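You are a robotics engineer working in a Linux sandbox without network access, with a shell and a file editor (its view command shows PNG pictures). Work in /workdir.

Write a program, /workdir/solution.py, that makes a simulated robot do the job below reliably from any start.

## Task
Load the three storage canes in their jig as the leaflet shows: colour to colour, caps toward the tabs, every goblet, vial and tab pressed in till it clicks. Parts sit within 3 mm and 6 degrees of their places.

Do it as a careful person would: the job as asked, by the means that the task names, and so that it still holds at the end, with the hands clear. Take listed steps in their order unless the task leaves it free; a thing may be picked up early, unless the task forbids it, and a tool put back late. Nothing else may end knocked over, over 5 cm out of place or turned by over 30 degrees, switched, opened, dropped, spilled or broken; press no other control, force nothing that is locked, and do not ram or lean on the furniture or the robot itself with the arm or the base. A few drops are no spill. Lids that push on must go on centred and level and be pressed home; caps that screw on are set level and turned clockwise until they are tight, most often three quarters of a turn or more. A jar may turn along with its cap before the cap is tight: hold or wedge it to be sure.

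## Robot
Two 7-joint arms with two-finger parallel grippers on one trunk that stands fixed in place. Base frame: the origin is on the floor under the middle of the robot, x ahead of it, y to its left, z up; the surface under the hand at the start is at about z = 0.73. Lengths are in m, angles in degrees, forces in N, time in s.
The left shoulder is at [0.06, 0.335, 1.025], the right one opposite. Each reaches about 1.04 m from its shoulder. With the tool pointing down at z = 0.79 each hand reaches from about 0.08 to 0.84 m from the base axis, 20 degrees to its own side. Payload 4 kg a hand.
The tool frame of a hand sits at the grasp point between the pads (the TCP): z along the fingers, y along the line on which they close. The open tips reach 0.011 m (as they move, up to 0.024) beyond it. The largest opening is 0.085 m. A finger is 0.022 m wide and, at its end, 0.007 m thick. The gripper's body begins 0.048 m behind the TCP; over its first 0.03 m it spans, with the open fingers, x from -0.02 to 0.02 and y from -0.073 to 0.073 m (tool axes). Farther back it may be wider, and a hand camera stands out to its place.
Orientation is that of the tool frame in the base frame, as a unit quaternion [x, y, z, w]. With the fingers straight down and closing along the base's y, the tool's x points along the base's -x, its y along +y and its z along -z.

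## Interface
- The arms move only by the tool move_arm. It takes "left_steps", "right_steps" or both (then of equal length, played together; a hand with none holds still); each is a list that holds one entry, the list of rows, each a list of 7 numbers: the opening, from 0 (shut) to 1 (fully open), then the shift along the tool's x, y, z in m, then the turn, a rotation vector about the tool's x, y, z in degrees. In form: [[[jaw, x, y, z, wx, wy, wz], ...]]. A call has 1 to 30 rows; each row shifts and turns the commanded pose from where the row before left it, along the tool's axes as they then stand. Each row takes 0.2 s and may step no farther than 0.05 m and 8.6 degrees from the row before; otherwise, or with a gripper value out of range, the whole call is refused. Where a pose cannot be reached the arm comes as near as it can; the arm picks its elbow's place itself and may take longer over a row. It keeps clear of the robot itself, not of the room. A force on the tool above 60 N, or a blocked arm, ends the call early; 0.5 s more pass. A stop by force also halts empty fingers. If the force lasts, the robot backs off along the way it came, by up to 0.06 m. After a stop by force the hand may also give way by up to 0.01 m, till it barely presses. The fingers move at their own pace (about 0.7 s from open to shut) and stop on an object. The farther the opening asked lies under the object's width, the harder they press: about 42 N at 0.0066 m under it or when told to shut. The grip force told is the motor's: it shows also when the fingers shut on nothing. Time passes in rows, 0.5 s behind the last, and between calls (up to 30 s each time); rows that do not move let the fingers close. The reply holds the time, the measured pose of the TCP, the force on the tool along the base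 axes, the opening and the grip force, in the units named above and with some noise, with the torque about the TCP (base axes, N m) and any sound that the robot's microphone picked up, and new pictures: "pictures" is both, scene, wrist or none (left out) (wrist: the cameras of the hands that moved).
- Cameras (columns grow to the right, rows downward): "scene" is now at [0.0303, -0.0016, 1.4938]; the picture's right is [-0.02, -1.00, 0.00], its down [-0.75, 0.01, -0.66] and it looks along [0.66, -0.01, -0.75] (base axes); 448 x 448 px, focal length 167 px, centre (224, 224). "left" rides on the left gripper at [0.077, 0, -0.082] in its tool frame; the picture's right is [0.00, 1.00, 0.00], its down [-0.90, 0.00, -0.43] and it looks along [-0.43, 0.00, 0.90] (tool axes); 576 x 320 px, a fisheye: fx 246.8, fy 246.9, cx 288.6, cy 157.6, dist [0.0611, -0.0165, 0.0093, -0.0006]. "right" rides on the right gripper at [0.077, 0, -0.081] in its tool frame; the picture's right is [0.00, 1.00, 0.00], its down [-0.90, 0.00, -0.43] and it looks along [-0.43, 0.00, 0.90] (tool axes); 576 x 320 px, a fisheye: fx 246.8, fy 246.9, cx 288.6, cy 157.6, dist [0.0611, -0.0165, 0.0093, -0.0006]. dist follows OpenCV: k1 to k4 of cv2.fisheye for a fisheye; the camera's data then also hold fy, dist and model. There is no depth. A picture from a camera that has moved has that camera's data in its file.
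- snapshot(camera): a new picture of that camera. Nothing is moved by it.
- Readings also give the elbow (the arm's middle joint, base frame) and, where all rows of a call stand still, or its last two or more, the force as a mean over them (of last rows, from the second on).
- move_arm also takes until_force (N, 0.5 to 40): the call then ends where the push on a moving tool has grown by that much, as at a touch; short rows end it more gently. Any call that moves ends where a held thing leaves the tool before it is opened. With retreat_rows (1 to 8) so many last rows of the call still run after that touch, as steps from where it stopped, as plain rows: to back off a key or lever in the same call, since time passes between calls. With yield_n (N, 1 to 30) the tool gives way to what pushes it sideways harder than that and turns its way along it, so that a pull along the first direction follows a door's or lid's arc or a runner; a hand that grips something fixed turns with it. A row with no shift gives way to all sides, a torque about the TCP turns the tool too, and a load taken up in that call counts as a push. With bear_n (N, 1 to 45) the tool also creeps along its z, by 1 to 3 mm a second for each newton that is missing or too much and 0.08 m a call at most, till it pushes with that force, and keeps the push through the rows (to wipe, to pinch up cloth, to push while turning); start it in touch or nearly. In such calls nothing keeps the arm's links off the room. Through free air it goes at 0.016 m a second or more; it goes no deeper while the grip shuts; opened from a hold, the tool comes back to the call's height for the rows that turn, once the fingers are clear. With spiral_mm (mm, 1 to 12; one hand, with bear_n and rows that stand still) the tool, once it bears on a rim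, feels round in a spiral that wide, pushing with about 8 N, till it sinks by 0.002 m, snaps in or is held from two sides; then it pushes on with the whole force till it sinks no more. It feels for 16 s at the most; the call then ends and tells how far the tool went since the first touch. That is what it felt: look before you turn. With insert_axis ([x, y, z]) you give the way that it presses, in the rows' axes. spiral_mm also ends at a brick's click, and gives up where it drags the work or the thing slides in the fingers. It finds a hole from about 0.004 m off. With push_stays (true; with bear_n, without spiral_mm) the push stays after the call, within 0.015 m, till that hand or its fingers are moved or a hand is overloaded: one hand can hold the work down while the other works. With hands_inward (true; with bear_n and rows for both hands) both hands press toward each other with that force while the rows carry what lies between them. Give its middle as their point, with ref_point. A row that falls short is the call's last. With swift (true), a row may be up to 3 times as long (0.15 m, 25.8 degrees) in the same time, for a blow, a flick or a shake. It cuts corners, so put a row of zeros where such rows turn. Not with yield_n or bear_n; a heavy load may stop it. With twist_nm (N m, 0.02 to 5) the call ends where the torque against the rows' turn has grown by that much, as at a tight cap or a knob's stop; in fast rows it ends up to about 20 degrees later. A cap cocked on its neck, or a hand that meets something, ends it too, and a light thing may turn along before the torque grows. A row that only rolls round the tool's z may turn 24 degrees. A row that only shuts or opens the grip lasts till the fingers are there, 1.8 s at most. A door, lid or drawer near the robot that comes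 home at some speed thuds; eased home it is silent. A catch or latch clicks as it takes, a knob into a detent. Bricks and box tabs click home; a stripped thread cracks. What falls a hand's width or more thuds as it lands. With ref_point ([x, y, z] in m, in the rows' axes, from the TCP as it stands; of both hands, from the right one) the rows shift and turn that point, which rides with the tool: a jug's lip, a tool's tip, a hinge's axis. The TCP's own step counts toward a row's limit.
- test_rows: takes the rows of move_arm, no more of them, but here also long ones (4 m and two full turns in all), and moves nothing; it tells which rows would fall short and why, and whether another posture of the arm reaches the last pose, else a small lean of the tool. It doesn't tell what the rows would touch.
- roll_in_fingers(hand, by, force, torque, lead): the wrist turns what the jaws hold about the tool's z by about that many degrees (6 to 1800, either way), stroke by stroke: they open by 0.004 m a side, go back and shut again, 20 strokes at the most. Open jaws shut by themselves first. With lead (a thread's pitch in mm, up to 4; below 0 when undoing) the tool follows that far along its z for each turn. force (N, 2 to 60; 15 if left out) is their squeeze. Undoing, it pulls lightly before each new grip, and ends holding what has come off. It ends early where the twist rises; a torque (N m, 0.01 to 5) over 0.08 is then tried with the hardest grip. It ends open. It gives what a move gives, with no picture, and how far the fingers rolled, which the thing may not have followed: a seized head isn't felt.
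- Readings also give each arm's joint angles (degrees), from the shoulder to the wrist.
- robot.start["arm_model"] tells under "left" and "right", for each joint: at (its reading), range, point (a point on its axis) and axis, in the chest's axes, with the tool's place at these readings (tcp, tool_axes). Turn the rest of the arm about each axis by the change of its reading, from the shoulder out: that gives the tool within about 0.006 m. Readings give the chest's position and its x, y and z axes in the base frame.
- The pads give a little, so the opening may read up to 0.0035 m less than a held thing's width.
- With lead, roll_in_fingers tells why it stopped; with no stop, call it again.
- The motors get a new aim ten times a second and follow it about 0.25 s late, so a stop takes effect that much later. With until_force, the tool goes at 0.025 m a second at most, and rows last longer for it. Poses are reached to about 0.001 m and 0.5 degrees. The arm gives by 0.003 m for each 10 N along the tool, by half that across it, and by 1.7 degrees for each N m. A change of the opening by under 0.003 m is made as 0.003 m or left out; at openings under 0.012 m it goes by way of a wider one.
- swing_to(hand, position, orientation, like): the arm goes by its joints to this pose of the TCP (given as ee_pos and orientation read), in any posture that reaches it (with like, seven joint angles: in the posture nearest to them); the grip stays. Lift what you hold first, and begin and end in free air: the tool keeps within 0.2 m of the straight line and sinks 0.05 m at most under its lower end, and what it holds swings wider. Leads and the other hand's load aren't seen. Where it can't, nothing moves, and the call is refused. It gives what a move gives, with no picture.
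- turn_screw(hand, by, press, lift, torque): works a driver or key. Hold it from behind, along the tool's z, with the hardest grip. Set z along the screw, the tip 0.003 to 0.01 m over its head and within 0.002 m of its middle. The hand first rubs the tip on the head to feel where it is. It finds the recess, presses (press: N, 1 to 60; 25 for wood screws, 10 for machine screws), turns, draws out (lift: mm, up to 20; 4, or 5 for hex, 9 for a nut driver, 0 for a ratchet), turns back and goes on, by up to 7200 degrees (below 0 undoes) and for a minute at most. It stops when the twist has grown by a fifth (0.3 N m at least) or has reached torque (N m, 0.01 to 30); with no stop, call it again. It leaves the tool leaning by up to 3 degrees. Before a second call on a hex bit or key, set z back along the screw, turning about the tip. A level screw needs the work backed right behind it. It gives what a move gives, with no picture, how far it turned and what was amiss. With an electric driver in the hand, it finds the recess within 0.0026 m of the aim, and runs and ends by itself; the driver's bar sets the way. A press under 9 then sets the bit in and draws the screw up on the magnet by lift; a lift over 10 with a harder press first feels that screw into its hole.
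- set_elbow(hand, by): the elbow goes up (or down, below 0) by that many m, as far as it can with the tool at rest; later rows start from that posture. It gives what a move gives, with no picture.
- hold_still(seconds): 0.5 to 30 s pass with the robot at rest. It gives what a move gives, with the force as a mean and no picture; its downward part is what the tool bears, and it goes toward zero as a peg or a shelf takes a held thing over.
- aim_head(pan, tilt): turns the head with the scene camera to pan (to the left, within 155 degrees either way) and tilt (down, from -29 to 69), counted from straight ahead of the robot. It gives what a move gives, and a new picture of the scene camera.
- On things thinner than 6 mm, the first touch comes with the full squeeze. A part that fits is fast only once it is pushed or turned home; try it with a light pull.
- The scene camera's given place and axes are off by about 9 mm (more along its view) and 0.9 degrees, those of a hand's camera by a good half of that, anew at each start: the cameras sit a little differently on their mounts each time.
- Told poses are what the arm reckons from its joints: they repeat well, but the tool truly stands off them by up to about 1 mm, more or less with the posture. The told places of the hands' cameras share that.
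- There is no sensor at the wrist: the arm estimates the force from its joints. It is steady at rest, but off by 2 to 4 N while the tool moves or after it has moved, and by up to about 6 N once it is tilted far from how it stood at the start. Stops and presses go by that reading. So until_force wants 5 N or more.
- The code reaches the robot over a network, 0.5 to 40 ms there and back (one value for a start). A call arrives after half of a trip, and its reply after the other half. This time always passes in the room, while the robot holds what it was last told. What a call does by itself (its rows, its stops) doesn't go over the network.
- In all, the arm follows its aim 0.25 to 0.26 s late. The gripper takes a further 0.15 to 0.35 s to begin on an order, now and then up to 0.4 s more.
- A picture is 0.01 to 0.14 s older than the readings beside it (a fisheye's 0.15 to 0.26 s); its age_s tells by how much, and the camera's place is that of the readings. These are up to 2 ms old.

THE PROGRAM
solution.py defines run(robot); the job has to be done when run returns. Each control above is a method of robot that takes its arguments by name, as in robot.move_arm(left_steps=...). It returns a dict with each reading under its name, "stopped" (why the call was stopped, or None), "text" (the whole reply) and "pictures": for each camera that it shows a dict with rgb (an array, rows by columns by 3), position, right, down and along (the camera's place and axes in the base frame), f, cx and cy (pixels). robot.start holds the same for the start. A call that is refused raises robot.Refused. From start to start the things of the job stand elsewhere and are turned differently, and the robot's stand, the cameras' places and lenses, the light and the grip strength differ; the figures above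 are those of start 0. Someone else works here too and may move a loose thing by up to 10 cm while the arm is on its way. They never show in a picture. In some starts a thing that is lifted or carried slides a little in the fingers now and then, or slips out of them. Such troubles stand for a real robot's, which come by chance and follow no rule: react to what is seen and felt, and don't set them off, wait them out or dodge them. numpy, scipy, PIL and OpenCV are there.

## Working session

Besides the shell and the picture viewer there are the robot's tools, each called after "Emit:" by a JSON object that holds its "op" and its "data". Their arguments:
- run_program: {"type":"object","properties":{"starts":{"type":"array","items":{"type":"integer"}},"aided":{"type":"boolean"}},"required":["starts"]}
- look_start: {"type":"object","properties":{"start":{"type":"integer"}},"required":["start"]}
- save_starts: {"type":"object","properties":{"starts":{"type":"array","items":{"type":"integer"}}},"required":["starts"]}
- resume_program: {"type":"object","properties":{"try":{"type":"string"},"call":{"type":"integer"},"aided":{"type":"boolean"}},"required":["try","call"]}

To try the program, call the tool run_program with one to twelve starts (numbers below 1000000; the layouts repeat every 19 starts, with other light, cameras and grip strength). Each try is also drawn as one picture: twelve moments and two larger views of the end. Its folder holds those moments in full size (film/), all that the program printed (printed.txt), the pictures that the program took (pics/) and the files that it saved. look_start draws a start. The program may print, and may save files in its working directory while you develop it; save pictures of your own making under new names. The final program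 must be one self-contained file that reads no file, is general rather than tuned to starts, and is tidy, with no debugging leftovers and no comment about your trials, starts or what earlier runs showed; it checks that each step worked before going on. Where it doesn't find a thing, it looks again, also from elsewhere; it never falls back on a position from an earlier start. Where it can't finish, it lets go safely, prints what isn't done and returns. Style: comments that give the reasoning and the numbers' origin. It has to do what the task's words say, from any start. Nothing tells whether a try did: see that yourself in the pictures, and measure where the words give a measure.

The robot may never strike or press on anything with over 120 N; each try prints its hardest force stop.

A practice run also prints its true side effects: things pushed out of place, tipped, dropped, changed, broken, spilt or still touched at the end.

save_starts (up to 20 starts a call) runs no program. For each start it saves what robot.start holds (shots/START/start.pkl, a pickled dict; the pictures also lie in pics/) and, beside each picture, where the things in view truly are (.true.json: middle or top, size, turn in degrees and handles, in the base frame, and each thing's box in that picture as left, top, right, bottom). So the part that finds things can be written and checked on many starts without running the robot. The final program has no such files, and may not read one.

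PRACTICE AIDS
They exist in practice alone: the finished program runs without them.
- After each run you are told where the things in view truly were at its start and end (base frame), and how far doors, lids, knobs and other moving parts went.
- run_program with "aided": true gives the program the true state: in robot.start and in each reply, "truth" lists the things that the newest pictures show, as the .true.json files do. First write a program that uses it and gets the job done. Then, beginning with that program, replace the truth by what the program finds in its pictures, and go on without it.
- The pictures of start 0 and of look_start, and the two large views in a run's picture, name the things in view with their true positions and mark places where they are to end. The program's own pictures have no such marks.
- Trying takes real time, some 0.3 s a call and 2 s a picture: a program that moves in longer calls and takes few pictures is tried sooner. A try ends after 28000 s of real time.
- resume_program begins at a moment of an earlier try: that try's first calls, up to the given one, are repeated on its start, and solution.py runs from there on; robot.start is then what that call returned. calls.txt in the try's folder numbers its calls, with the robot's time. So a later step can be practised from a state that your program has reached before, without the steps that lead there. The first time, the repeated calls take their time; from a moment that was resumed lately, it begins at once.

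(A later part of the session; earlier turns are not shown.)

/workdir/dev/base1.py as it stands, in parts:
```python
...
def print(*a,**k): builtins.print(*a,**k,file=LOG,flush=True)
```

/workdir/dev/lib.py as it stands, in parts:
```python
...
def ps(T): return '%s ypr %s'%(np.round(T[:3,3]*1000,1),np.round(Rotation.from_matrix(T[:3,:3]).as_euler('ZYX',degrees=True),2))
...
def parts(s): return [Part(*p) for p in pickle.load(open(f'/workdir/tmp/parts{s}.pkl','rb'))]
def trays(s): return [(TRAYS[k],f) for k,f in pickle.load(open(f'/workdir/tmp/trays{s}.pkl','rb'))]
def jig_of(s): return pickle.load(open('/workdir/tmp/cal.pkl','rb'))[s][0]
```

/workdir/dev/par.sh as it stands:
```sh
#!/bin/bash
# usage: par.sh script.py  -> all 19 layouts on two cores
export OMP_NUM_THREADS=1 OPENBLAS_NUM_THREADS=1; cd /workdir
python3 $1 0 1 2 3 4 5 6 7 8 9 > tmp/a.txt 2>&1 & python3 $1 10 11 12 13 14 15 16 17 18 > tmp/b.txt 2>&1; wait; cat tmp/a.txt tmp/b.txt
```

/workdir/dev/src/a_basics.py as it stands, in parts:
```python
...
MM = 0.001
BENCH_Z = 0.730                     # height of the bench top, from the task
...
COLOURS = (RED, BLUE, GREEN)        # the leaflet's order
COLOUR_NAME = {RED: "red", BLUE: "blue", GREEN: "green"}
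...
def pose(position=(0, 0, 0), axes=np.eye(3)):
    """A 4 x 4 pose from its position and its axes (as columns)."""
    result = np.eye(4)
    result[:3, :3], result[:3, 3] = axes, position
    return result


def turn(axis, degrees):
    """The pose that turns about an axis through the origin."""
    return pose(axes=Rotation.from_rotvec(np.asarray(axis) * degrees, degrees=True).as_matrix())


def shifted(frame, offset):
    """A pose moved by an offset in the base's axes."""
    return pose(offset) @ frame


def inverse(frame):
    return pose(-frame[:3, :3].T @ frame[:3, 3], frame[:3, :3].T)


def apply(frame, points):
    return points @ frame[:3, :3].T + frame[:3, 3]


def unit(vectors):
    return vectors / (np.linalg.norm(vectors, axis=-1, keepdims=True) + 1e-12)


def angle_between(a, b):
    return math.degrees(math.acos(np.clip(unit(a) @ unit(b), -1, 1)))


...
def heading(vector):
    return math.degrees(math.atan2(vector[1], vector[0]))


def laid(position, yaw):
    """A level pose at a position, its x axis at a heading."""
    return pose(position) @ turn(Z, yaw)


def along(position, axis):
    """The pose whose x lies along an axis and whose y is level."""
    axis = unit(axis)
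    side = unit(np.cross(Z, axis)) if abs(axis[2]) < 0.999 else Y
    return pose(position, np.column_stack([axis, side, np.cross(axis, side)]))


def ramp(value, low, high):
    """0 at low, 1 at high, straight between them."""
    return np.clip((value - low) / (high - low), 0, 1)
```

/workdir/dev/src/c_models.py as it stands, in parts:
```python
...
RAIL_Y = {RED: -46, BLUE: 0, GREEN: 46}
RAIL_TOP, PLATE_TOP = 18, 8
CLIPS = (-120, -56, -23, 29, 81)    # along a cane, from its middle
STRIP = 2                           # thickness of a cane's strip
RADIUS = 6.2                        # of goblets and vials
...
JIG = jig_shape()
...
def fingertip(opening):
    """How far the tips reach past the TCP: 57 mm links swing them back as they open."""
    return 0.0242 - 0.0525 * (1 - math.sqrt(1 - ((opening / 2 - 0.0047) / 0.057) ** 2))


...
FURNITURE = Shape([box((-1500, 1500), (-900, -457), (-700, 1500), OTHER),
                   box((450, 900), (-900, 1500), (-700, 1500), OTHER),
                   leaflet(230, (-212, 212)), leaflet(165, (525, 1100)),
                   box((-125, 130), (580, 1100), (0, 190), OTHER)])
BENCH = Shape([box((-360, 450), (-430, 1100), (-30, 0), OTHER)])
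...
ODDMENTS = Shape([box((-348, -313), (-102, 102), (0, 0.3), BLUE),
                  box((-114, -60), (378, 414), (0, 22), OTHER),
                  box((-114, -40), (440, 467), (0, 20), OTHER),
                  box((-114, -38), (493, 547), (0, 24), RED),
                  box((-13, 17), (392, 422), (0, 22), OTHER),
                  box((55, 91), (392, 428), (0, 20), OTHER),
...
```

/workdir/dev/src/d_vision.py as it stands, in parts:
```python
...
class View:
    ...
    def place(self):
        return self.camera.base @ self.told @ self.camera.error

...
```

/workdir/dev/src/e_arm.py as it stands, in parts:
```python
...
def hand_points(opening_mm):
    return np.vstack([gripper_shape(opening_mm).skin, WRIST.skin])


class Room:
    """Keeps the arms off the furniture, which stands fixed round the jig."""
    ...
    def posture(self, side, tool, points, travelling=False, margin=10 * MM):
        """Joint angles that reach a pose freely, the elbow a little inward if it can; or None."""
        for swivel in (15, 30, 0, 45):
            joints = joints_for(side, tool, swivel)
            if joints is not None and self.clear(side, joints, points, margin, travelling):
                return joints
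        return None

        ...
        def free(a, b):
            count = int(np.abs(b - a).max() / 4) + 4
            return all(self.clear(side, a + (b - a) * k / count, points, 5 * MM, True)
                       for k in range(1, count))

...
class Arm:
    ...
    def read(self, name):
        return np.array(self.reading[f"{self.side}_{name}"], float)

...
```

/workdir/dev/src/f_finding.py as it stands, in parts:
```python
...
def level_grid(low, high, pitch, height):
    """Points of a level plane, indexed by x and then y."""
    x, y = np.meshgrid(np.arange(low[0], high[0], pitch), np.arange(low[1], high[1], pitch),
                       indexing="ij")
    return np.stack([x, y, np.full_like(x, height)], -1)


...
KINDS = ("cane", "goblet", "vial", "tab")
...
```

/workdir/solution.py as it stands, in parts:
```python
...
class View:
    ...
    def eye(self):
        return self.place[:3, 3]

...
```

View /workdir/tmp/m.png

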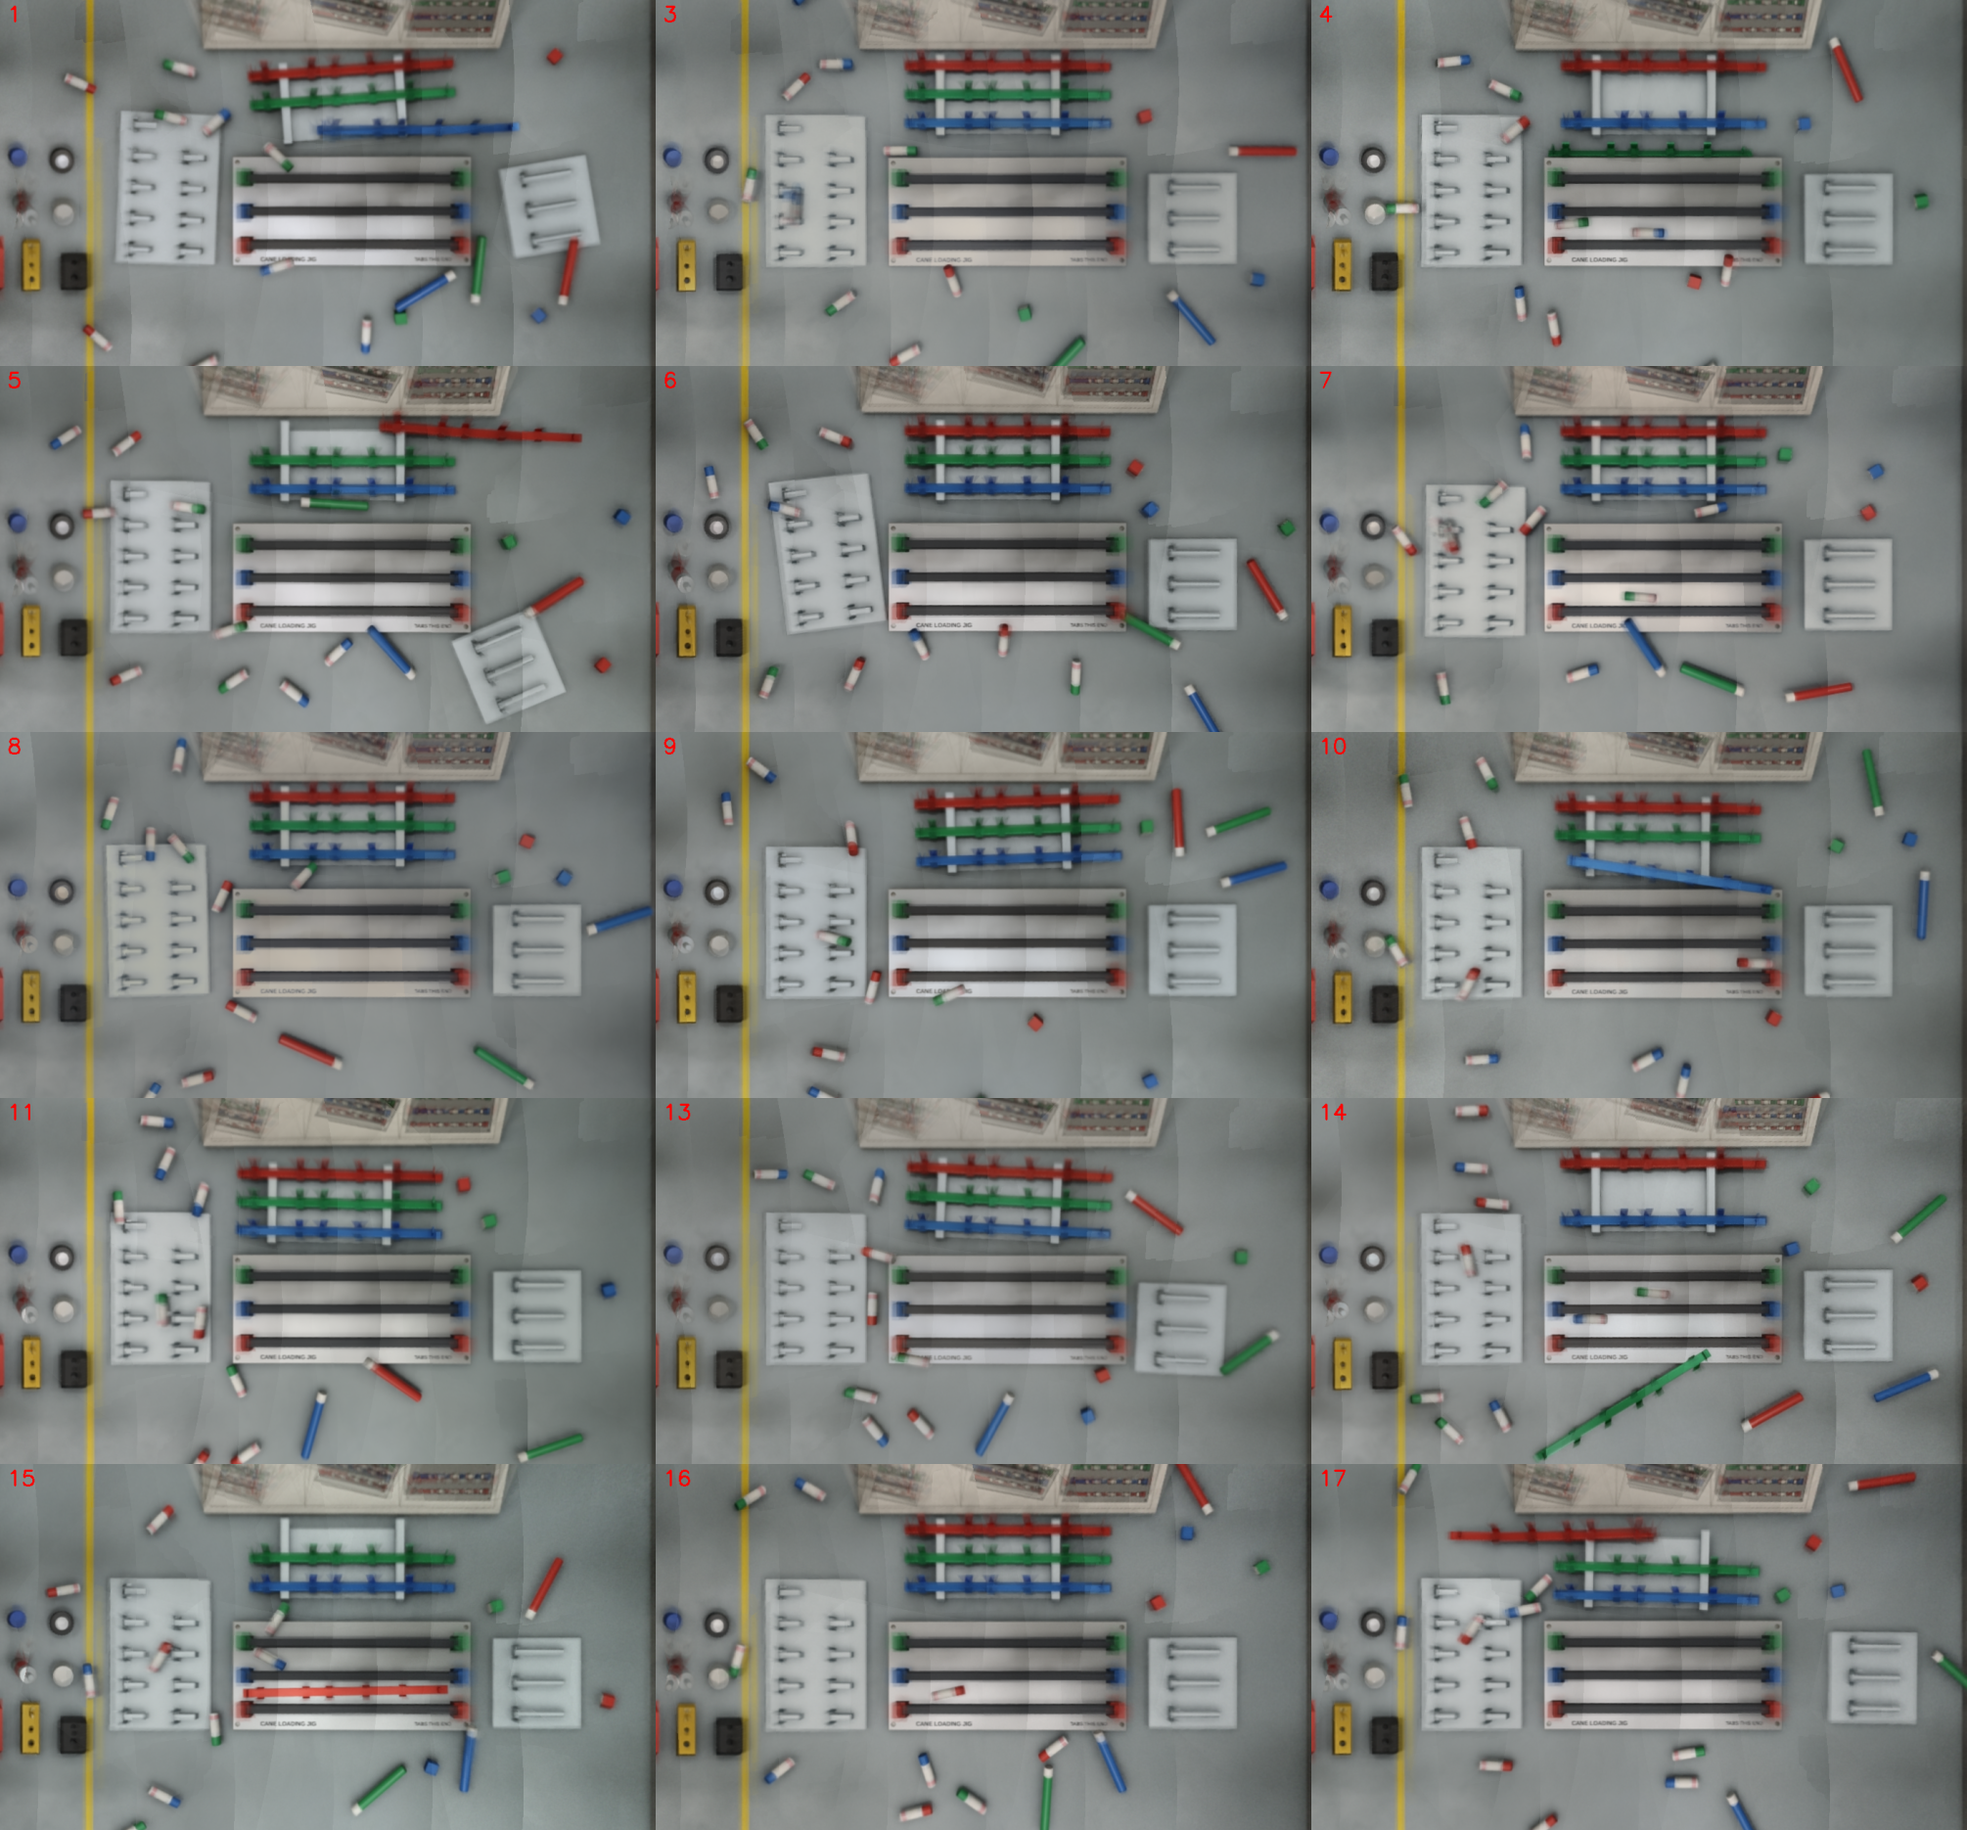

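```bash
cd /workdir && cat > dev/src/g_grasps.py <<'EOF'


# ---------------------------------------------------------------- planning grasps
# Costs are rough marks for the risk of a move: 0 for a grasp in the open, 4 for a second handling.

PAD = 11 * MM               # half a finger's width
LEAST_GAP = 0.8 * MM        # about the error of a fitted pose
RELEASE = 10 * MM           # by which the jaws open to let a seated part go
NO_LOAD = np.zeros((0, 3))


class Obstacles:
    """A scene as a hand from above meets it: all below a thing counts as that thing."""

    def __init__(self, scene):
        self.planes, boxes = [], []
        for shape, frame in scene:
            for solid in shape.solids:
                planes, corners = solid.planes @ inverse(frame), apply(frame, solid.corners)
                planes = planes[planes[:, 2] > -0.3]
                # A gap above a surface counts threefold: a touch from above is felt and harmless.
                self.planes.append(planes * (1 + 2 * planes[:, 2:3] ** 4))
                boxes.append((corners.min(0) - Z, corners.max(0)))
        self.low, self.high = np.array(boxes).transpose(1, 0, 2)

    def clearance(self, points, limit=5 * MM):
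        """How near each row of points comes to anything, up to a limit."""
        flat = points.reshape(-1, 3)
        gaps = np.full(len(flat), limit)
        low, high = self.low - limit, self.high + limit
        for k in np.flatnonzero(((low < flat.max(0)) & (high > flat.min(0))).all(1)):
            near = np.flatnonzero(flat[:, 2] < high[k, 2])
            for axis in (0, 1):
                near = near[(flat[near, axis] > low[k, axis]) & (flat[near, axis] < high[k, axis])]
            depth = (self.planes[k][:, :3] @ flat[near].T + self.planes[k][:, 3:]).max(0)
            gaps[near] = np.minimum(gaps[near], depth)
        return gaps.reshape(points.shape[:-1]).min(-1)

    def cost(self, points):
        gap = self.clearance(points)
        return np.where(gap < LEAST_GAP, np.inf, 3 * ramp(gap, 4 * MM, LEAST_GAP) ** 2)


@functools.lru_cache(maxsize=None)
def finger_sweep(width, opening):
    """Points in the tool's frame on the undersides of all that the fingers cross as they shut."""
    inner, outer, across = width / 2, opening / 2, np.linspace(-PAD, PAD, 9)
    points = [(x, y, 0) for x in across for y in np.linspace(inner, outer + 7.2 * MM, 7)]
    points += [(x, outer + y * MM, -6.3 * MM) for x in across for y in (10.5, 13.5)]
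    points += [(x, y, z * MM) for x in (-PAD, PAD) for z in (-6.3, -13, -21, -30)
               for y in np.linspace(inner, outer + 13.5 * MM, 5)]
    points = np.array(points) + fingertip(width) * Z
    return np.vstack([points, points * (1, -1, 1)])


def hand_body(opening):
    """Points of the hand behind its pads."""
    points = hand_points(round(opening / MM))
    return points[points[:, 2] < -12 * MM]


# A way to pinch a part, in its frame and in mm: a pose between the two contacts with y along the
# closing line and z pointing into the part; the part's width there; points that the pads should
# cover and how many make a full hold; the pads' shifts along x and depths along z to try; its
# cost; whether the part can be seated when held so.
Pinch = collections.namedtuple("Pinch", "frame width contacts full offsets dips cost seats")
# The tool's pose as the jaws start to shut, and its pose in the part's frame once they have.
Grasp = collections.namedtuple("Grasp", "cost tool grip width opening seats")


def pinch_frame(point, closing, down):
    return pose(np.array(point) * MM, np.column_stack([np.cross(closing, down), closing, down]))


def patch(xs, zs):
    return np.array([(x, 0, z) for x in xs for z in zs]) * MM


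def lowest(up, *axes):
    """Of some axes and their opposites, the one that points down most."""
    return max([sign * axis for axis in axes for sign in (1, -1)], key=lambda axis: -axis @ up)


def tube_pinches(part, up):
    half = round(part.shape.corners[:, 0].max() / MM)
    offsets = np.linspace(-half, half, 15).round()
    level = unit(np.cross(up, X))
    down = np.cross(level, X)
    for roll in (0, 10, -10, 20, -20, 30, -30):
        yield Pinch(turn(X, roll) @ pinch_frame((0, 0, 0), level, down), 2 * RADIUS,
                    patch(range(-half, half + 1), [0]), 19, offsets, (4.5, 3, 1.8),
                    (roll / 22) ** 2, True)
    if part.kind == "vial":     # it also fits between the jaws end to end, up to 25 degrees askew
        for skew in (0, 8, -8, 16, -16, 25, -25):
            c, s = math.cos(math.radians(skew)), math.sin(math.radians(skew))
            spots = np.array([-1, 1]) * (half * abs(s) - RADIUS * c) if skew else range(-4, 5, 2)
            yield Pinch(pinch_frame((0, 0, 0), c * X + s * level, down),
                        round(2 * half * c + 2 * RADIUS * abs(s)), patch(spots, [0]), len(spots),
                        range(-10, 11, 2), (4.5, 3, 1.8), 1 + (skew / 25) ** 2, False)


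def tab_pinches(part, up):
    size = np.array([12, 16, 17])
    for k, closing in enumerate(np.eye(3)):
        frame = pinch_frame((0, 0, 0), closing, lowest(up, *np.delete(np.eye(3), k, 0)))
        face = (np.abs(frame[:3, [0, 2]]).T @ size - 2) / 2
        yield Pinch(frame, size[k], patch(*(np.linspace(-h, h, 5) for h in face)), 14,
                    range(-10, 11, 2), (5, 3.5, 2, 0, -2), 0, k == 1)


def cane_pinches(part, up):
    """Across a pair of clips; along a clip, about which the cane can be rolled; or by the strip."""
    for x in CLIPS[1:]:
        cost = (x / 65) ** 2        # the cane's weight twists a grip away from its middle
        yield Pinch(pinch_frame((x, 0, 6.4), Y, lowest(up, Z)), 16.4,
                    patch((-4, 0, 4), range(-6, 7, 2)), 15, (0, 5, -5), (7, 5, 2, -1, -2.5), cost, True)
        for down in (-Z, Y, -Y):
            frame = pinch_frame((x, 0, 6.4), X, down)
            clips = np.array([(x, y, z) for y in (-7.5, 7.5) for z in np.arange(0.5, 13, 1.5)]) * MM
            yield Pinch(frame, 10, apply(inverse(frame), clips), 10, range(-15, 16, 3),
                        (7, 4, 2, 0, -3), cost + 0.3, True)
    for x in (3, 55):
        yield Pinch(pinch_frame((x, 0, 1), Z, lowest(up, Y)), STRIP,
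                    patch(range(-10, 11, 5), (-5, -2, 1)), 10, (0,), (4, 1), (x / 65) ** 2, False)


PINCHES = {"cane": cane_pinches, "goblet": tube_pinches, "vial": tube_pinches, "tab": tab_pinches}
# The room left beside a part for either finger, in mm, and its cost.
SLACKS = np.array([(6, 6, 0), (4, 4, 0.2), (2.5, 2.5, 0.8), (1.3, 1.3, 2.2), (2, 6, 1), (6, 2, 1),
                   (1.2, 4, 2), (4, 1.2, 2), (1.2, 10, 2.5), (10, 1.2, 2.5)])


def grasps_at(part, pinch, lean, obstacles):
    """The grasps along one pinch at one lean that hold the part and leave the fingers free."""
    width, tilt = pinch.width * MM, turn(Y, lean)
    openings = width + SLACKS[:, :2].sum(1) * MM
    asides = np.outer(SLACKS[:, 0] - SLACKS[:, 1], Y) * MM / 2
    sweeps = np.array([finger_sweep(width, opening) for opening in openings]) + asides[:, None]
    held = []
    for offset, dip in itertools.product(pinch.offsets, pinch.dips):
        # The pads' lowest corner goes as deep as the dip.
        tips = pose((offset * MM, 0, dip * MM - PAD * abs(tilt[2, 0]))) @ tilt
        x, _, z = apply(inverse(tips), pinch.contacts).T
        hold = min(1, ramp(np.minimum(PAD - np.abs(x), -z), 0, 3 * MM).sum() / pinch.full)
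        if hold > 0.2:
            held.append((5 * (1 - hold) ** 2 + (offset / 40) ** 2, pinch.seats and hold > 0.5,
                         pinch.frame @ tips @ pose(-fingertip(width) * Z)))
    if not held:
        return
    costs = obstacles.cost(np.array([apply(part.frame @ grip, sweeps) for *_, grip in held]))
    for (cost, seats, grip), options in zip(held, costs + SLACKS[:, 2]):
        k = options.argmin()
        tool = part.frame @ grip @ pose(asides[k])
        # A grasp like one that has failed is likely to fail again.
        cost += options[k] + sum(3 for failed in part.failures
                                 if abs(failed[:3, 1] @ tool[:3, 1]) > 0.97
                                 and np.linalg.norm(failed[:3, 3] - tool[:3, 3]) < 7 * MM)
        if cost < np.inf:
            for flip in (np.eye(4), turn(Z, 180)):
                yield Grasp(cost, tool @ flip, grip @ flip, width, openings[k], seats)


def free_grasps(part, obstacles):
    """All grasps of a part as it lies, the cheapest first; dear ones are worked out on demand."""
    groups, waiting = [], []
    for pinch, lean in itertools.product(PINCHES[part.kind](part, part.frame[2, :3]),
                                         range(-50, 51, 10)):
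        axes = (part.frame @ pinch.frame @ turn(Y, lean))[:3, :3]
        slant = angle_between(axes[:, 2], -Z)
        if slant < 52 and abs(axes[2, 1]) < 0.65:
            groups.append((pinch.cost + (slant / 45) ** 2, pinch, lean))
    for least, pinch, lean in [*sorted(groups, key=lambda group: group[0]), (np.inf, None, 0)]:
        waiting.sort(key=lambda grasp: -grasp.cost)
        while waiting and waiting[-1].cost <= least:
            yield waiting.pop()
        if pinch:
            waiting += [grasp._replace(cost=grasp.cost + least)
                        for grasp in grasps_at(part, pinch, lean, obstacles)]


def hover_over(tool, points):
    """The pose above another at which the given points of the tool clear all loose things."""
    return shifted(tool, Z * max(0.02, BENCH_Z + 0.07 - apply(tool, points)[:, 2].min()))


def backed_off(tool, distance=0.03):
    return tool @ pose(-distance * Z)


def free_spots(origin, scene, part):
    """Free places on the bench before the jig, within reach of both arms; the roomiest first."""
    grid = level_grid((-0.26, -0.16), (-0.11, 0.21), 0.02, 0).reshape(-1, 3) + origin
    things = np.vstack([apply(frame, shape.skin) for shape, frame in scene
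                        if shape not in (BENCH, FURNITURE, ODDMENTS)])
    length = part.shape.corners[:, 0].max()
    line = np.outer(np.linspace(-length, length, 25), Y)
    room = cKDTree(things[:, :2]).query((grid[:, None] + line)[..., :2])[0].min(1)
    merit = np.minimum(room, 0.06) - 0.1 * np.linalg.norm(grid[:, :2] - (0.45, -0.03), axis=1)
    spots = []
    for k in np.argsort(-merit):
        if room[k] > 0.02 and all(np.linalg.norm(grid[k, :2] - spot) > 0.05 for spot in spots):
            spots.append(grid[k, :2])
    return spots[:3]


# A handling: who takes a part how, and the part's pose when it is let go, in its seat or not.
Plan = collections.namedtuple("Plan", "cost side grasp end seated")


class Planner:
    """Plans one handling of a part: into its seat if it can be, else to a better place.

    Without a seat, the part is only to be put out of the way.
    """

    def __init__(self, room, scene, part, seat):
        self.room, self.obstacles, self.part, self.seat = room, Obstacles(scene), part, seat
        self.spots = free_spots(room.origin, scene, part)
        self.out_of_reach = set()

    def reaches(self, side, tool, opening, load=NO_LOAD):
        """Whether an arm can go down to a pose from above, with the rest of the hand free."""
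        key = side, *tool[:3, 1:3].round(1).flat, *tool[:3, 3].round(2)
        if key not in self.out_of_reach:
            points = np.vstack([hand_points(round(opening / MM)), load])
            if (self.room.posture(side, tool, points, margin=3 * MM) is not None
                    and self.room.posture(side, hover_over(backed_off(tool), points), points) is not None
                    and self.obstacles.clearance(apply(tool, hand_body(opening))) > 4 * MM):
                return True
            self.out_of_reach.add(key)
        return False

    def into_seat(self, side, grasp):
        """The cost and the part's pose for seating it, or None. A tube may go in at any roll."""
        if self.seat is None or not grasp.seats:
            return None
        ends = [self.seat, self.seat @ turn(Z, 180)] if self.part.kind == "tab" else [self.seat]
        if self.part.kind in ("goblet", "vial"):
            level = -math.degrees(math.atan(grasp.grip[2, 1] / (grasp.grip[1, 1] + 1e-9)))
            level += 180 * ((turn(X, level) @ grasp.grip)[2, 2] > 0)
            ends = [self.seat @ turn(X, level + roll) for roll in (0, 7, -7, 14, -14)]
        for end in ends:
            tool = end @ grasp.grip
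            slant = angle_between(tool[:3, 2], -Z)
            if slant < (36 if self.part.kind == "cane" else 23):
                cost = self.obstacles.cost(apply(tool, finger_sweep(grasp.width, grasp.width + RELEASE)))
                if cost < np.inf and self.reaches(side, tool, grasp.width + RELEASE, self.load(grasp)):
                    return cost + (slant / 18) ** 2, end
        return None

    def load(self, grasp):
        return apply(inverse(grasp.grip), self.part.shape.corners)

    @functools.cached_property
    def tipped(self):
        """Orientations to let the part go in, each with the cost of what is then still to do.

        A hand leans 55 degrees at most. From 20 degrees short of a face, a tab or cane drops onto
        that face; one that lies upside down gets there by way of its side.
        """
        axes = pose(axes=self.part.frame[:3, :3])
        if self.part.kind in ("goblet", "vial"):
            level = laid((0, 0, 0), heading(axes[:3, 0])) @ inverse(along((0, 0, 0), axes[:3, 0])) @ axes
            return [(level @ turn(X, roll), abs(roll) / 30) for roll in (0, 10, -10, 20, -20)]
        off = angle_between(axes[:3, 2], Z)
        upright = turn(unit(np.cross(axes[:3, 2], Z)), off) @ axes
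        if off > 150:
            upright = laid((0, 0, 0), heading(axes[:3, 0]))
        pivots = [X] if self.part.kind == "cane" else [X, Y]
        rolls = [(0, 0), (8, 0.3), (15, 0.5), (20, 0.8)]
        if off > 115:
            rolls += [(90, 4), (98, 4.3), (105, 4.5), (112, 5)]
        ways = [(upright @ turn(pivot, sign * roll), cost)
                for roll, cost in rolls for pivot in pivots for sign in (1, -1)]
        return ways + [(axes, 5 + 4 * (off > 115))] * (off > 20)

    def onto_bench(self, side, grasp):
        """The cost and the part's pose for laying it on a free spot, turned for its next handling."""
        part = self.part
        sweep = apply(grasp.grip, finger_sweep(grasp.width, grasp.opening))
        for axes, cost in self.tipped:
            slant = angle_between(axes[:3, :3] @ grasp.grip[:3, 2], -Z)
            rest = -(part.shape.corners @ axes[2, :3]).min()
            fall = max(0, -(sweep @ axes[2, :3]).min() - rest + 0.5 * MM)     # if the fingers land first
            if fall > 3 * MM or slant > 55.5:
                continue
            # Lengthwise like the seats; a tab that is still to be tipped with its label to the right.
            lying = part.kind == "tab" and 45 < angle_between(axes[:3, 2], Z) < 135
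            now = heading(axes[:3, 2 if lying else 0])
            extras = (0, 180) if part.kind == "cane" else (0, 45, -45, 180, 90, -90)
            for extra, spot in itertools.product(extras, self.spots):
                end = laid((*spot, BENCH_Z + rest + fall), -90 + extra - now) @ axes
                if self.reaches(side, end @ grasp.grip, grasp.opening, self.load(grasp)):
                    awkward = 0 if part.kind == "tab" and not lying else abs(extra) / 90
                    return 4 + cost + fall / MM / 2 + awkward + (slant / 70) ** 2, end
        return None

    def best(self, sides):
        """The cheapest plan, or None; of two arms, the first is preferred."""
        best = Plan(np.inf, None, None, None, False)
        upright = self.part.kind in ("goblet", "vial") or self.part.frame[2, 2] > 0.1
        least = 0 if self.seat is not None and upright else 4
        for grasp in free_grasps(self.part, self.obstacles):
            if grasp.cost + least >= best.cost:
                break
            for rank, side in enumerate(sides):
                cost = grasp.cost + 0.7 * rank
                if cost + least >= best.cost or not self.reaches(side, grasp.tool, grasp.opening):
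                    continue
                result = self.into_seat(side, grasp)
                seated = result is not None
                if not seated and cost + 4 < best.cost:
                    result = self.onto_bench(side, grasp)
                if result and cost + result[0] < best.cost:
                    best = Plan(cost + result[0], side, grasp, result[1], seated)
        return best if best.grasp else None
EOF
cat > dev/t_plan.py <<'EOF'
exec(open('/workdir/dev/lib.py').read())
PL={'goblet':[(-88,8.2)],'vial':[(-11,8.2),(41,8.2),(93,8.2)],'tab':[(131,10.5)],'cane':[(0,0)]}
def show(p,b,t):
    tag=COLOUR_NAME[p.colour][0]+p.kind[0]
    if b is None: return tag+':NONE'+('/%.0fs'%t if t>4 else '')
    sl=angle_between(b.grasp.tool[:3,2],-Z); s2=angle_between((b.end@b.grasp.grip)[:3,2],-Z)
    if b.seated and b.cost<2.5 and t<4: return ''
    return '%s:%s%s%.1f'%(tag,b.side[0].upper(),'s' if b.seated else 'b',b.cost)+('/%d>%d°'%(sl,s2) if max(sl,s2)>4 else '')+('/w%d'%(b.grasp.width*1000) if p.kind=='cane' or b.grasp.width>0.02 else '')+('/%.0fs'%t if t>4 else '')
for s in map(int,sys.argv[1:]):
    jig=jig_of(s); o=pose(jig[:3,3]); P=parts(s); room=Room(jig); out=[]; t0=time.time(); done=[]
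    for p in P:
        if p.kind=='tab':   # lay it as the truth has it
            p.frame=laid((*p.frame[:2,3],0.736),heading(p.frame[:3,np.argmin(np.abs(p.frame[2,:3]))]))@turn(Y,90)
    def onjig(p):
        loc=apply(inverse(jig)@p.frame,p.shape.skin); return p.kind!='cane' and ((np.abs(loc[:,0])<0.165)&(np.abs(loc[:,1])<0.07)).any()
    def plan(p,seat):
        t=time.time(); scene=[(FURNITURE,o),(BENCH,o),(ODDMENTS,o),(JIG,jig)]+trays(s)+[q.item for q in P if q is not p]
        b=Planner(room,scene,p,seat).best(('right','left')); out.append(show(p,b,time.time()-t)); return b
    for p in P:
        if onjig(p):
            b=plan(p,None); out[-1]='*'+out[-1]
            p.frame=b.end if b else laid((*free_spots(o[:3,3],[q.item for q in P]+[(JIG,jig)],p)[0],0.7362),-90)
    for kind,c in itertools.product(KINDS,COLOURS):
        for p,(x,z) in zip(sorted([p for p in P if (p.kind,p.colour)==(kind,c)],key=lambda p:-p.frame[1,3]),PL[kind]):
            seat=jig@pose((x*MM,RAIL_Y[c]*MM,(RAIL_TOP+z)*MM))
            for k in range(4):
                b=plan(p,seat)
                if b is None or b.seated: break
                e=b.end
                if p.kind in('tab','cane'):   # settle on the nearest face
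                    k=np.abs(e[2,:3]).argmax(); a=e[:3,k]*np.sign(e[2,k]); e=pose(e[:3,3])@turn(unit(np.cross(a,Z)),angle_between(a,Z))@pose(axes=e[:3,:3])
                p.frame=shifted(e,Z*(BENCH_Z-apply(e,p.shape.corners)[:,2].min()))
            p.frame=seat
    print(s,'%.0fs'%(time.time()-t0),' '.join(x for x in out if x),flush=True)
EOF
export OMP_NUM_THREADS=1 OPENBLAS_NUM_THREADS=1; time timeout 550 dev/par.sh dev/t_plan.py
```

```text
0 33s *gg:Rb10.0 *bv:Rb5.2/w47 *bv:Lb4.7 *gv:Rb8.7/w46 *gv:Rb5.7/w47 rv:Ls3.4 rt:Rb5.8/20>54°/4s bt:Rb9.5 bt:Rb5.8/20>54°/6s gt:Rb9.0 gt:Rb5.8/20>54°/6s
1 23s *bv:Rb4.5/10>10° *gv:Rb4.7/10>10° gv:Lb5.7/10>10° gv:Lb6.4/20>20°/w46 rt:Rb5.8/20>54° bt:Rb5.8/20>54° gt:Rb5.8/20>54°/5s
2 25s *bg:Rb4.5 *bv:Rb6.0/w47 gg:Rb5.4/10>10° rv:Lb6.6/19>20° rv:Lb4.8 bv:Ls3.2/10>0° rt:Rb5.8/20>54° bt:Rb5.8/20>54°/5s gt:Rb5.8/20>54°
3 33s bv:Lb7.8/30>30° gv:Rb5.1/10>10°/w46 rt:Rb9.0/6s rt:Rb5.8/20>54°/6s bt:Rb5.8/20>54° gt:Rb5.8/20>54°/6s
4 30s *rv:Rb4.2/19>0° *bv:Rb5.1/w46 *gv:NONE rt:Rb7.2/20>54°/7s bt:Rb5.8/20>54° gt:Rb9.0 gt:Rb5.8/20>54°/6s
5 31s *bg:Rb4.0/6>0° *gv:Rb4.0 rv:Lb4.9/8>10° bv:Ls2.6/10>6° gv:Ls2.6/0>13° rt:Rb9.0 rt:Rb5.8/20>54°/6s bt:Rb9.1/10>10° bt:Rb5.8/20>54°/6s gt:Rb5.8/20>54°
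6 32s *gg:Rb4.0/5>0° *rv:Rb4.1/15>0° bv:Ls2.8 gv:Ls3.3/12>12° rt:Rb9.0 rt:Rb5.8/20>54°/6s bt:Rb9.0/6s bt:Rb5.8/20>54°/6s gt:Rb5.8/20>54°
7 22s *bg:Rb4.0/7>0° *gv:Rb5.6/10>10°/w46 rv:Rs5.9/20>9° rv:Rs2.6/4>10° bv:Rb5.0/w46 rt:Rb5.8/20>54° bt:Rb5.8/20>54° gt:Rb5.8/20>54°
8 46s rv:Rb5.7/20>20°/w47/4s rv:Rs4.0/6s bv:Lb5.5/10>10°/4s bv:Lb7.8/29>30° rt:Rb9.0 rt:Rb5.8/20>54°/6s bt:Rb9.0/4s bt:Rb5.8/20>54°/6s gt:Rb5.8/20>54°
9 37s *gv:Rb4.8/10>10° rv:Rb5.3/10>10°/w47 bv:Lb6.4/20>20°/w46 gv:Rb5.7/20>20°/w46 rt:Rb5.8/20>54°/6s bt:Rb5.8/20>54°/5s gt:Rb9.1/10>10° gt:Rb5.8/20>54°/6s
10 27s *rv:Rb7.8/w46 rv:Rb5.5/10>10°/w48 gv:Lb4.8 rt:Rb6.4/30>45°/7s bt:Rb5.8/20>54° gt:Rb5.8/20>54°
11 27s *rg:Rb4.1/6>0° bv:Lb6.4/19>20°/w48 gv:Rb5.0/w46 rt:Rb5.8/20>54° bt:Rb9.0 bt:Rb5.8/20>54°/6s gt:Rb5.8/20>54°
12 31s *rg:NONE *gv:Rb5.5/9>10°/w47 *gv:Rb8.7/w47 rv:Rb5.2/10>10° rt:Rb12.0/50>50° rt:Rb5.8/20>54°/6s bt:Rb9.0 bt:Rb5.8/20>54°/6s gt:Rb5.8/20>54°
13 24s *rv:Lb4.7/7>0° *gv:Rb5.1/w47 rv:Rb5.6/10>10°/w46 bv:Lb4.9/9>10° rt:Rb8.3/20>50° bt:Rb5.8/20>54°/5s gt:Rb5.8/20>54°
14 36s *bv:Rb8.4/w46 *gv:Rb5.4/w47 rv:Lb5.7/w46 rv:Lb8.4/50>50°/w48 rv:Lb6.5/9>10°/w47 bv:Ls2.9/10>0° rt:Rb5.8/20>54° bt:Rb9.0 bt:Rb5.8/20>54°/6s gt:Rb9.1/10>10° gt:Rb5.8/20>54°/6s
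15 27s *bg:Rb4.0/6>0° *bv:Rb10.0/w47 *gv:Rb4.9/10>10° rv:Ls2.6/10>12° rv:Lb7.3/39>40°/w48 rv:Lb5.8 bv:Lb5.4 rt:Rb5.8/20>54° bt:Rb5.8/20>54°/4s gt:Rb5.8/20>54°
16 27s *rv:Rb6.0/4>0°/w47 rg:Rs3.1/9>10° bv:Lb5.9/10>10° gv:Lb4.8 gv:Ls4.5/10>12° rt:Rb5.8/20>54° bt:Rb9.0 bt:Rb5.8/20>54°/6s gt:Rb5.8/20>54°
17 49s rg:Rb5.4/10>10° gg:Rb5.6/9>10° bv:Lb5.7/w46/4s gv:Lb7.0/19>20° rt:Rb9.0/4s rt:Rb5.8/20>54°/6s bt:Rb9.0/6s bt:Rb5.8/20>54°/6s gt:Rb9.0/6s gt:Rb5.8/20>54°/6s
18 43s *gv:Rb6.2/w47 bc:Rb6.0/21>54°/w10 bv:NONE bv:Rb6.0/19>20°/w48 rt:Rb9.1/10>10° rt:Rb5.8/20>54°/6s bt:Rb12.6/20>20° bt:Rb5.8/20>54°/6s gt:Rb9.0 gt:Rb5.8/20>54°/6s
real	5m14.128s
user	9m51.313s
sys	0m5.056s
```

```bash
cd /workdir && export OMP_NUM_THREADS=1 OPENBLAS_NUM_THREADS=1; cat > tmp/x.py <<'EOF'
exec(open('/workdir/dev/lib.py').read())
for s in range(19):
    jig=jig_of(s)
    print(s,ps(jig),[ (str(p),ps(inverse(jig)@p.frame)) for p in parts(s) if p.kind=='cane' and (abs(p.frame[2,2])<0.995 or p.frame[2,3]<0.74)])
EOF
python3 tmp/x.py; cat dev/truth.py; ls runs; sed -n 1,5p runs/011_start18/log.txt
```

```text
0 [607.5 -50.1 730. ] ypr [-89.96  -0.     0.  ] []
1 [ 606.9 -150.   730. ] ypr [-90.02  -0.    -0.  ] []
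2 [556.5 -50.3 730. ] ypr [-90.05  -0.    -0.  ] []
3 [557.1 -49.5 730. ] ypr [-89.93   0.     0.  ] []
4 [ 556.4 -150.2  730. ] ypr [-90.03  -0.    -0.  ] [('green cane', '[-18.5  82.9   4. ] ypr [ -0.14  -0.28 -27.57]')]
5 [ 607.1 -151.2  730. ] ypr [-90.11  -0.    -0.  ] [('red cane', '[182.9 205.1   6.2] ypr [-2.03  2.79 -0.88]')]
6 [606.9 -50.  730. ] ypr [-89.97   0.    -0.  ] []
7 [ 557.1 -100.6  730. ] ypr [-90.   0.   0.] []
8 [606.4 -49.6 730. ] ypr [-90.01  -0.    -0.  ] []
9 [606.  -49.6 730. ] ypr [-89.99  -0.    -0.  ] [('blue cane', '[ 15.9 117.   13. ] ypr [ 1.95  0.06 -6.65]')]
10 [557.1 -50.6 730. ] ypr [-89.98   0.     0.  ] [('blue cane', '[ 8.7 95.  12.4] ypr [-7.62  1.18 15.23]')]
11 [557.1 -99.9 730. ] ypr [-90.05  -0.     0.  ] []
12 [557.6 -48.9 730. ] ypr [-89.9   0.    0. ] [('red cane', '[159.   89.4  -0.4] ypr [ 1.    0.06 -1.72]')]
13 [607.5 -99.9 730. ] ypr [-90.13   0.     0.  ] []
14 [606.6 -49.5 730. ] ypr [-89.88   0.    -0.  ] [('green cane', '[ -58.  -137.8    4.9] ypr [-147.79    1.87   -3.84]')]
15 [ 656.9 -100.9  730. ] ypr [-90.08  -0.     0.  ] [('red cane', '[ -9.  -22.    7.4] ypr [ 1.11 -0.17 -1.34]')]
16 [556.9 -50.5 730. ] ypr [-90.03   0.     0.  ] []
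17 [ 557.4 -100.6  730. ] ypr [-90.  -0.  -0.] [('red cane', '[-157.4  195.8    9. ] ypr [178.66   3.4    4.67]')]
18 [606.9 -50.5 730. ] ypr [-90.01   0.    -0.  ] [('blue cane', '[40.2 98.7  8.3] ypr [-177.97    0.11  -91.14]')]
import json,sys
def truth(s):
    T={}
    for c in ['scene','left','right']:
        for t in json.load(open(f'/workdir/shots/{s}/pics/000_{c}.true.json'))['things']: T[(t['name'],tuple(t['centre']))]=t
    return list(T.values())
if __name__=='__main__':
    for t in truth(int(sys.argv[1])): print(t['name'],t['centre'],t['yaw'],t['tilt'])
002_start1
003_start0
004_start0
005_start3
006_start3
007_start3
008_start3
009_start0
009_start1
010_start10
010_start2
010_start3
010_start4
010_start5
010_start6
010_start7
010_start8
010_start9
011_start11
011_start12
011_start13
011_start14
011_start15
011_start16
011_start17
011_start18
   #1 swing r t10 [ 380.  -370.1 1050. ] F [0.1, 0.2, -0.2] w 0.0851  
   #2 swing l t14 [600.2 -18.8 867.8] F [1.2, 0.0, 0.3] w 0.0851  
   #3 move_ l t15 [600.2 -18.6 868.2] F [1.1, -0.08, 0.36] w 0.0851  
   #4 snap 0
   #5 swing l t17 [600.3 112.  867.9] F [2.3, 0.0, 0.4] w 0.0851  
```

```bash
cd /workdir && ls tmp | head -80; ls runs/002_start1 runs/003_start0 runs/003_start0/pics | head -60
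```

```text
a.png
a.txt
b.png
b.txt
c1.py
cal.pkl
f1.py
f2.py
f3.py
g1.py
j1.py
jigs.pkl
k1.py
l1.py
l2.py
leaf.npy
m.png
m2.png
o0.png
o1.png
o10.png
o11.png
o12.png
o13.png
o14.png
o15.png
o16.png
o17.png
o18.png
o2.png
o3.png
o4.png
o5.png
o6.png
o7.png
o8.png
o9.png
parts0.pkl
parts1.pkl
parts10.pkl
parts11.pkl
parts12.pkl
parts13.pkl
parts14.pkl
parts15.pkl
parts16.pkl
parts17.pkl
parts18.pkl
parts2.pkl
parts3.pkl
parts4.pkl
parts5.pkl
parts6.pkl
parts7.pkl
parts8.pkl
parts9.pkl
s0.png
s12.png
s15.png
s18.png
s3.png
s6.png
s9.png
t.py
t1.py
trays0.pkl
trays1.pkl
trays10.pkl
trays11.pkl
trays12.pkl
trays13.pkl
trays14.pkl
trays15.pkl
trays16.pkl
trays17.pkl
trays18.pkl
trays2.pkl
trays3.pkl
trays4.pkl
trays5.pkl
runs/002_start1:
pics

runs/003_start0:
calls.txt
film
film.png
pics
printed.txt
shots.pkl
solution.py

runs/003_start0/pics:
000_left.json
000_left.png
000_right.json
000_right.png
000_scene.json
000_scene.png
003_right.json
003_right.png
006_right.json
006_right.png
008_right.json
008_right.png
010_right.json
010_right.png
012_right.json
012_right.png
015_right.json
015_right.png
017_right.json
017_right.png
019_right.json
019_right.png
022_right.json
022_right.png
024_right.json
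024_right.png
028_right.json
028_right.png
030_right.json
030_right.png
032_right.json
032_right.png
034_right.json
034_right.png
037_right.json
037_right.png
039_right.json
039_right.png
042_right.json
042_right.png
044_right.json
044_right.png
046_right.json
046_right.png
```

```bash
cd /workdir && python3 - <<'EOF'
import glob,cv2,numpy as np
fs=sorted(glob.glob('runs/003_start0/pics/*_right.png'))
ims=[cv2.putText(cv2.resize(cv2.imread(f),None,fx=.5,fy=.5),f[-13:-10],(5,20),0,.6,(0,255,255),2) for f in fs[:30]]
while len(ims)%6: ims.append(ims[0]*0)
cv2.imwrite('tmp/m.png',np.vstack([np.hstack(ims[k:k+6]) for k in range(0,len(ims),6)]))
EOF
```

```text
(no output)
```

View /workdir/tmp/m.png

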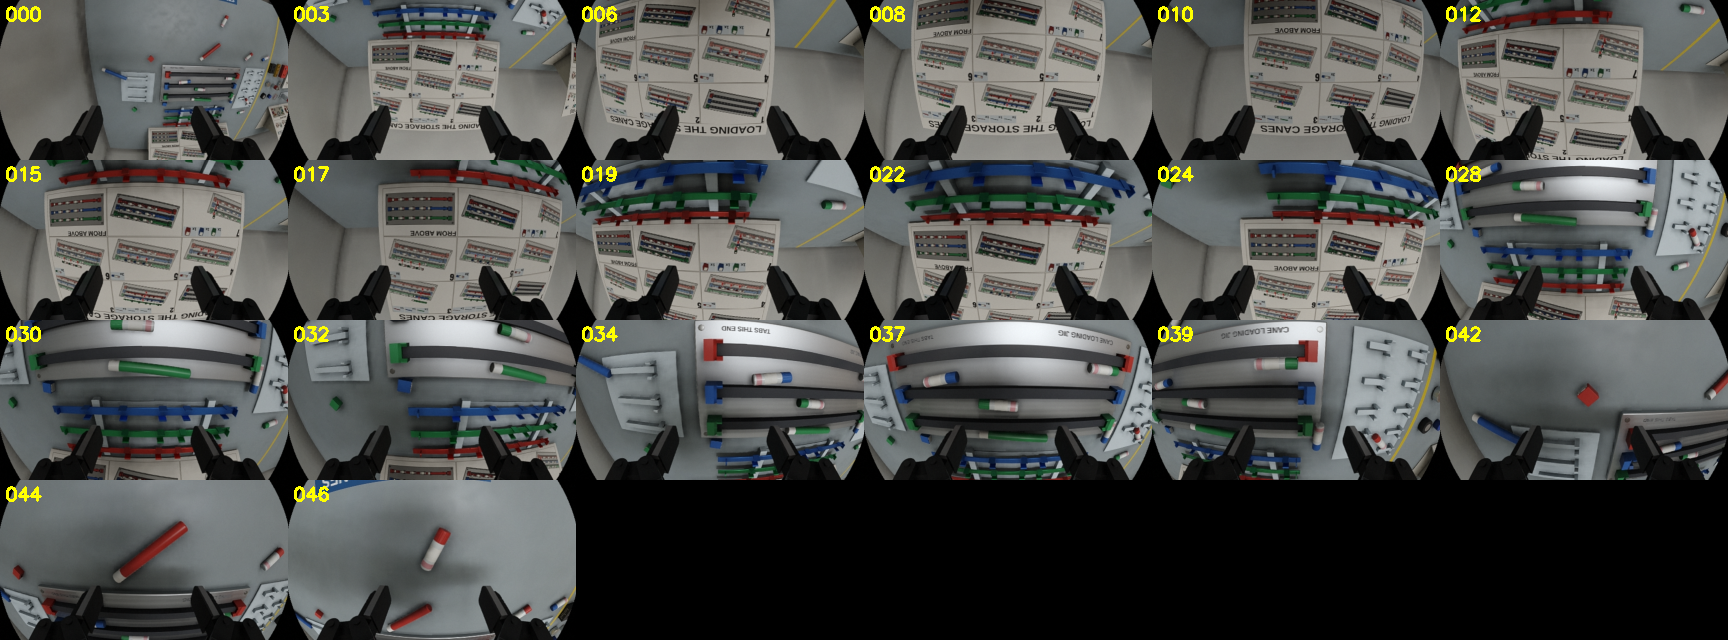

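```bash
cd /workdir && python3 - <<'EOF'
import glob,cv2,numpy as np
ims=[cv2.resize(cv2.imread(f'runs/003_start0/pics/{k}_right.png')[::-1,::-1][:,90:490],None,fx=2.4,fy=2.4,interpolation=cv2.INTER_CUBIC) for k in ('008','010')]
cv2.imwrite('tmp/m.png',np.hstack(ims))
EOF
```

```text
(no output)
```

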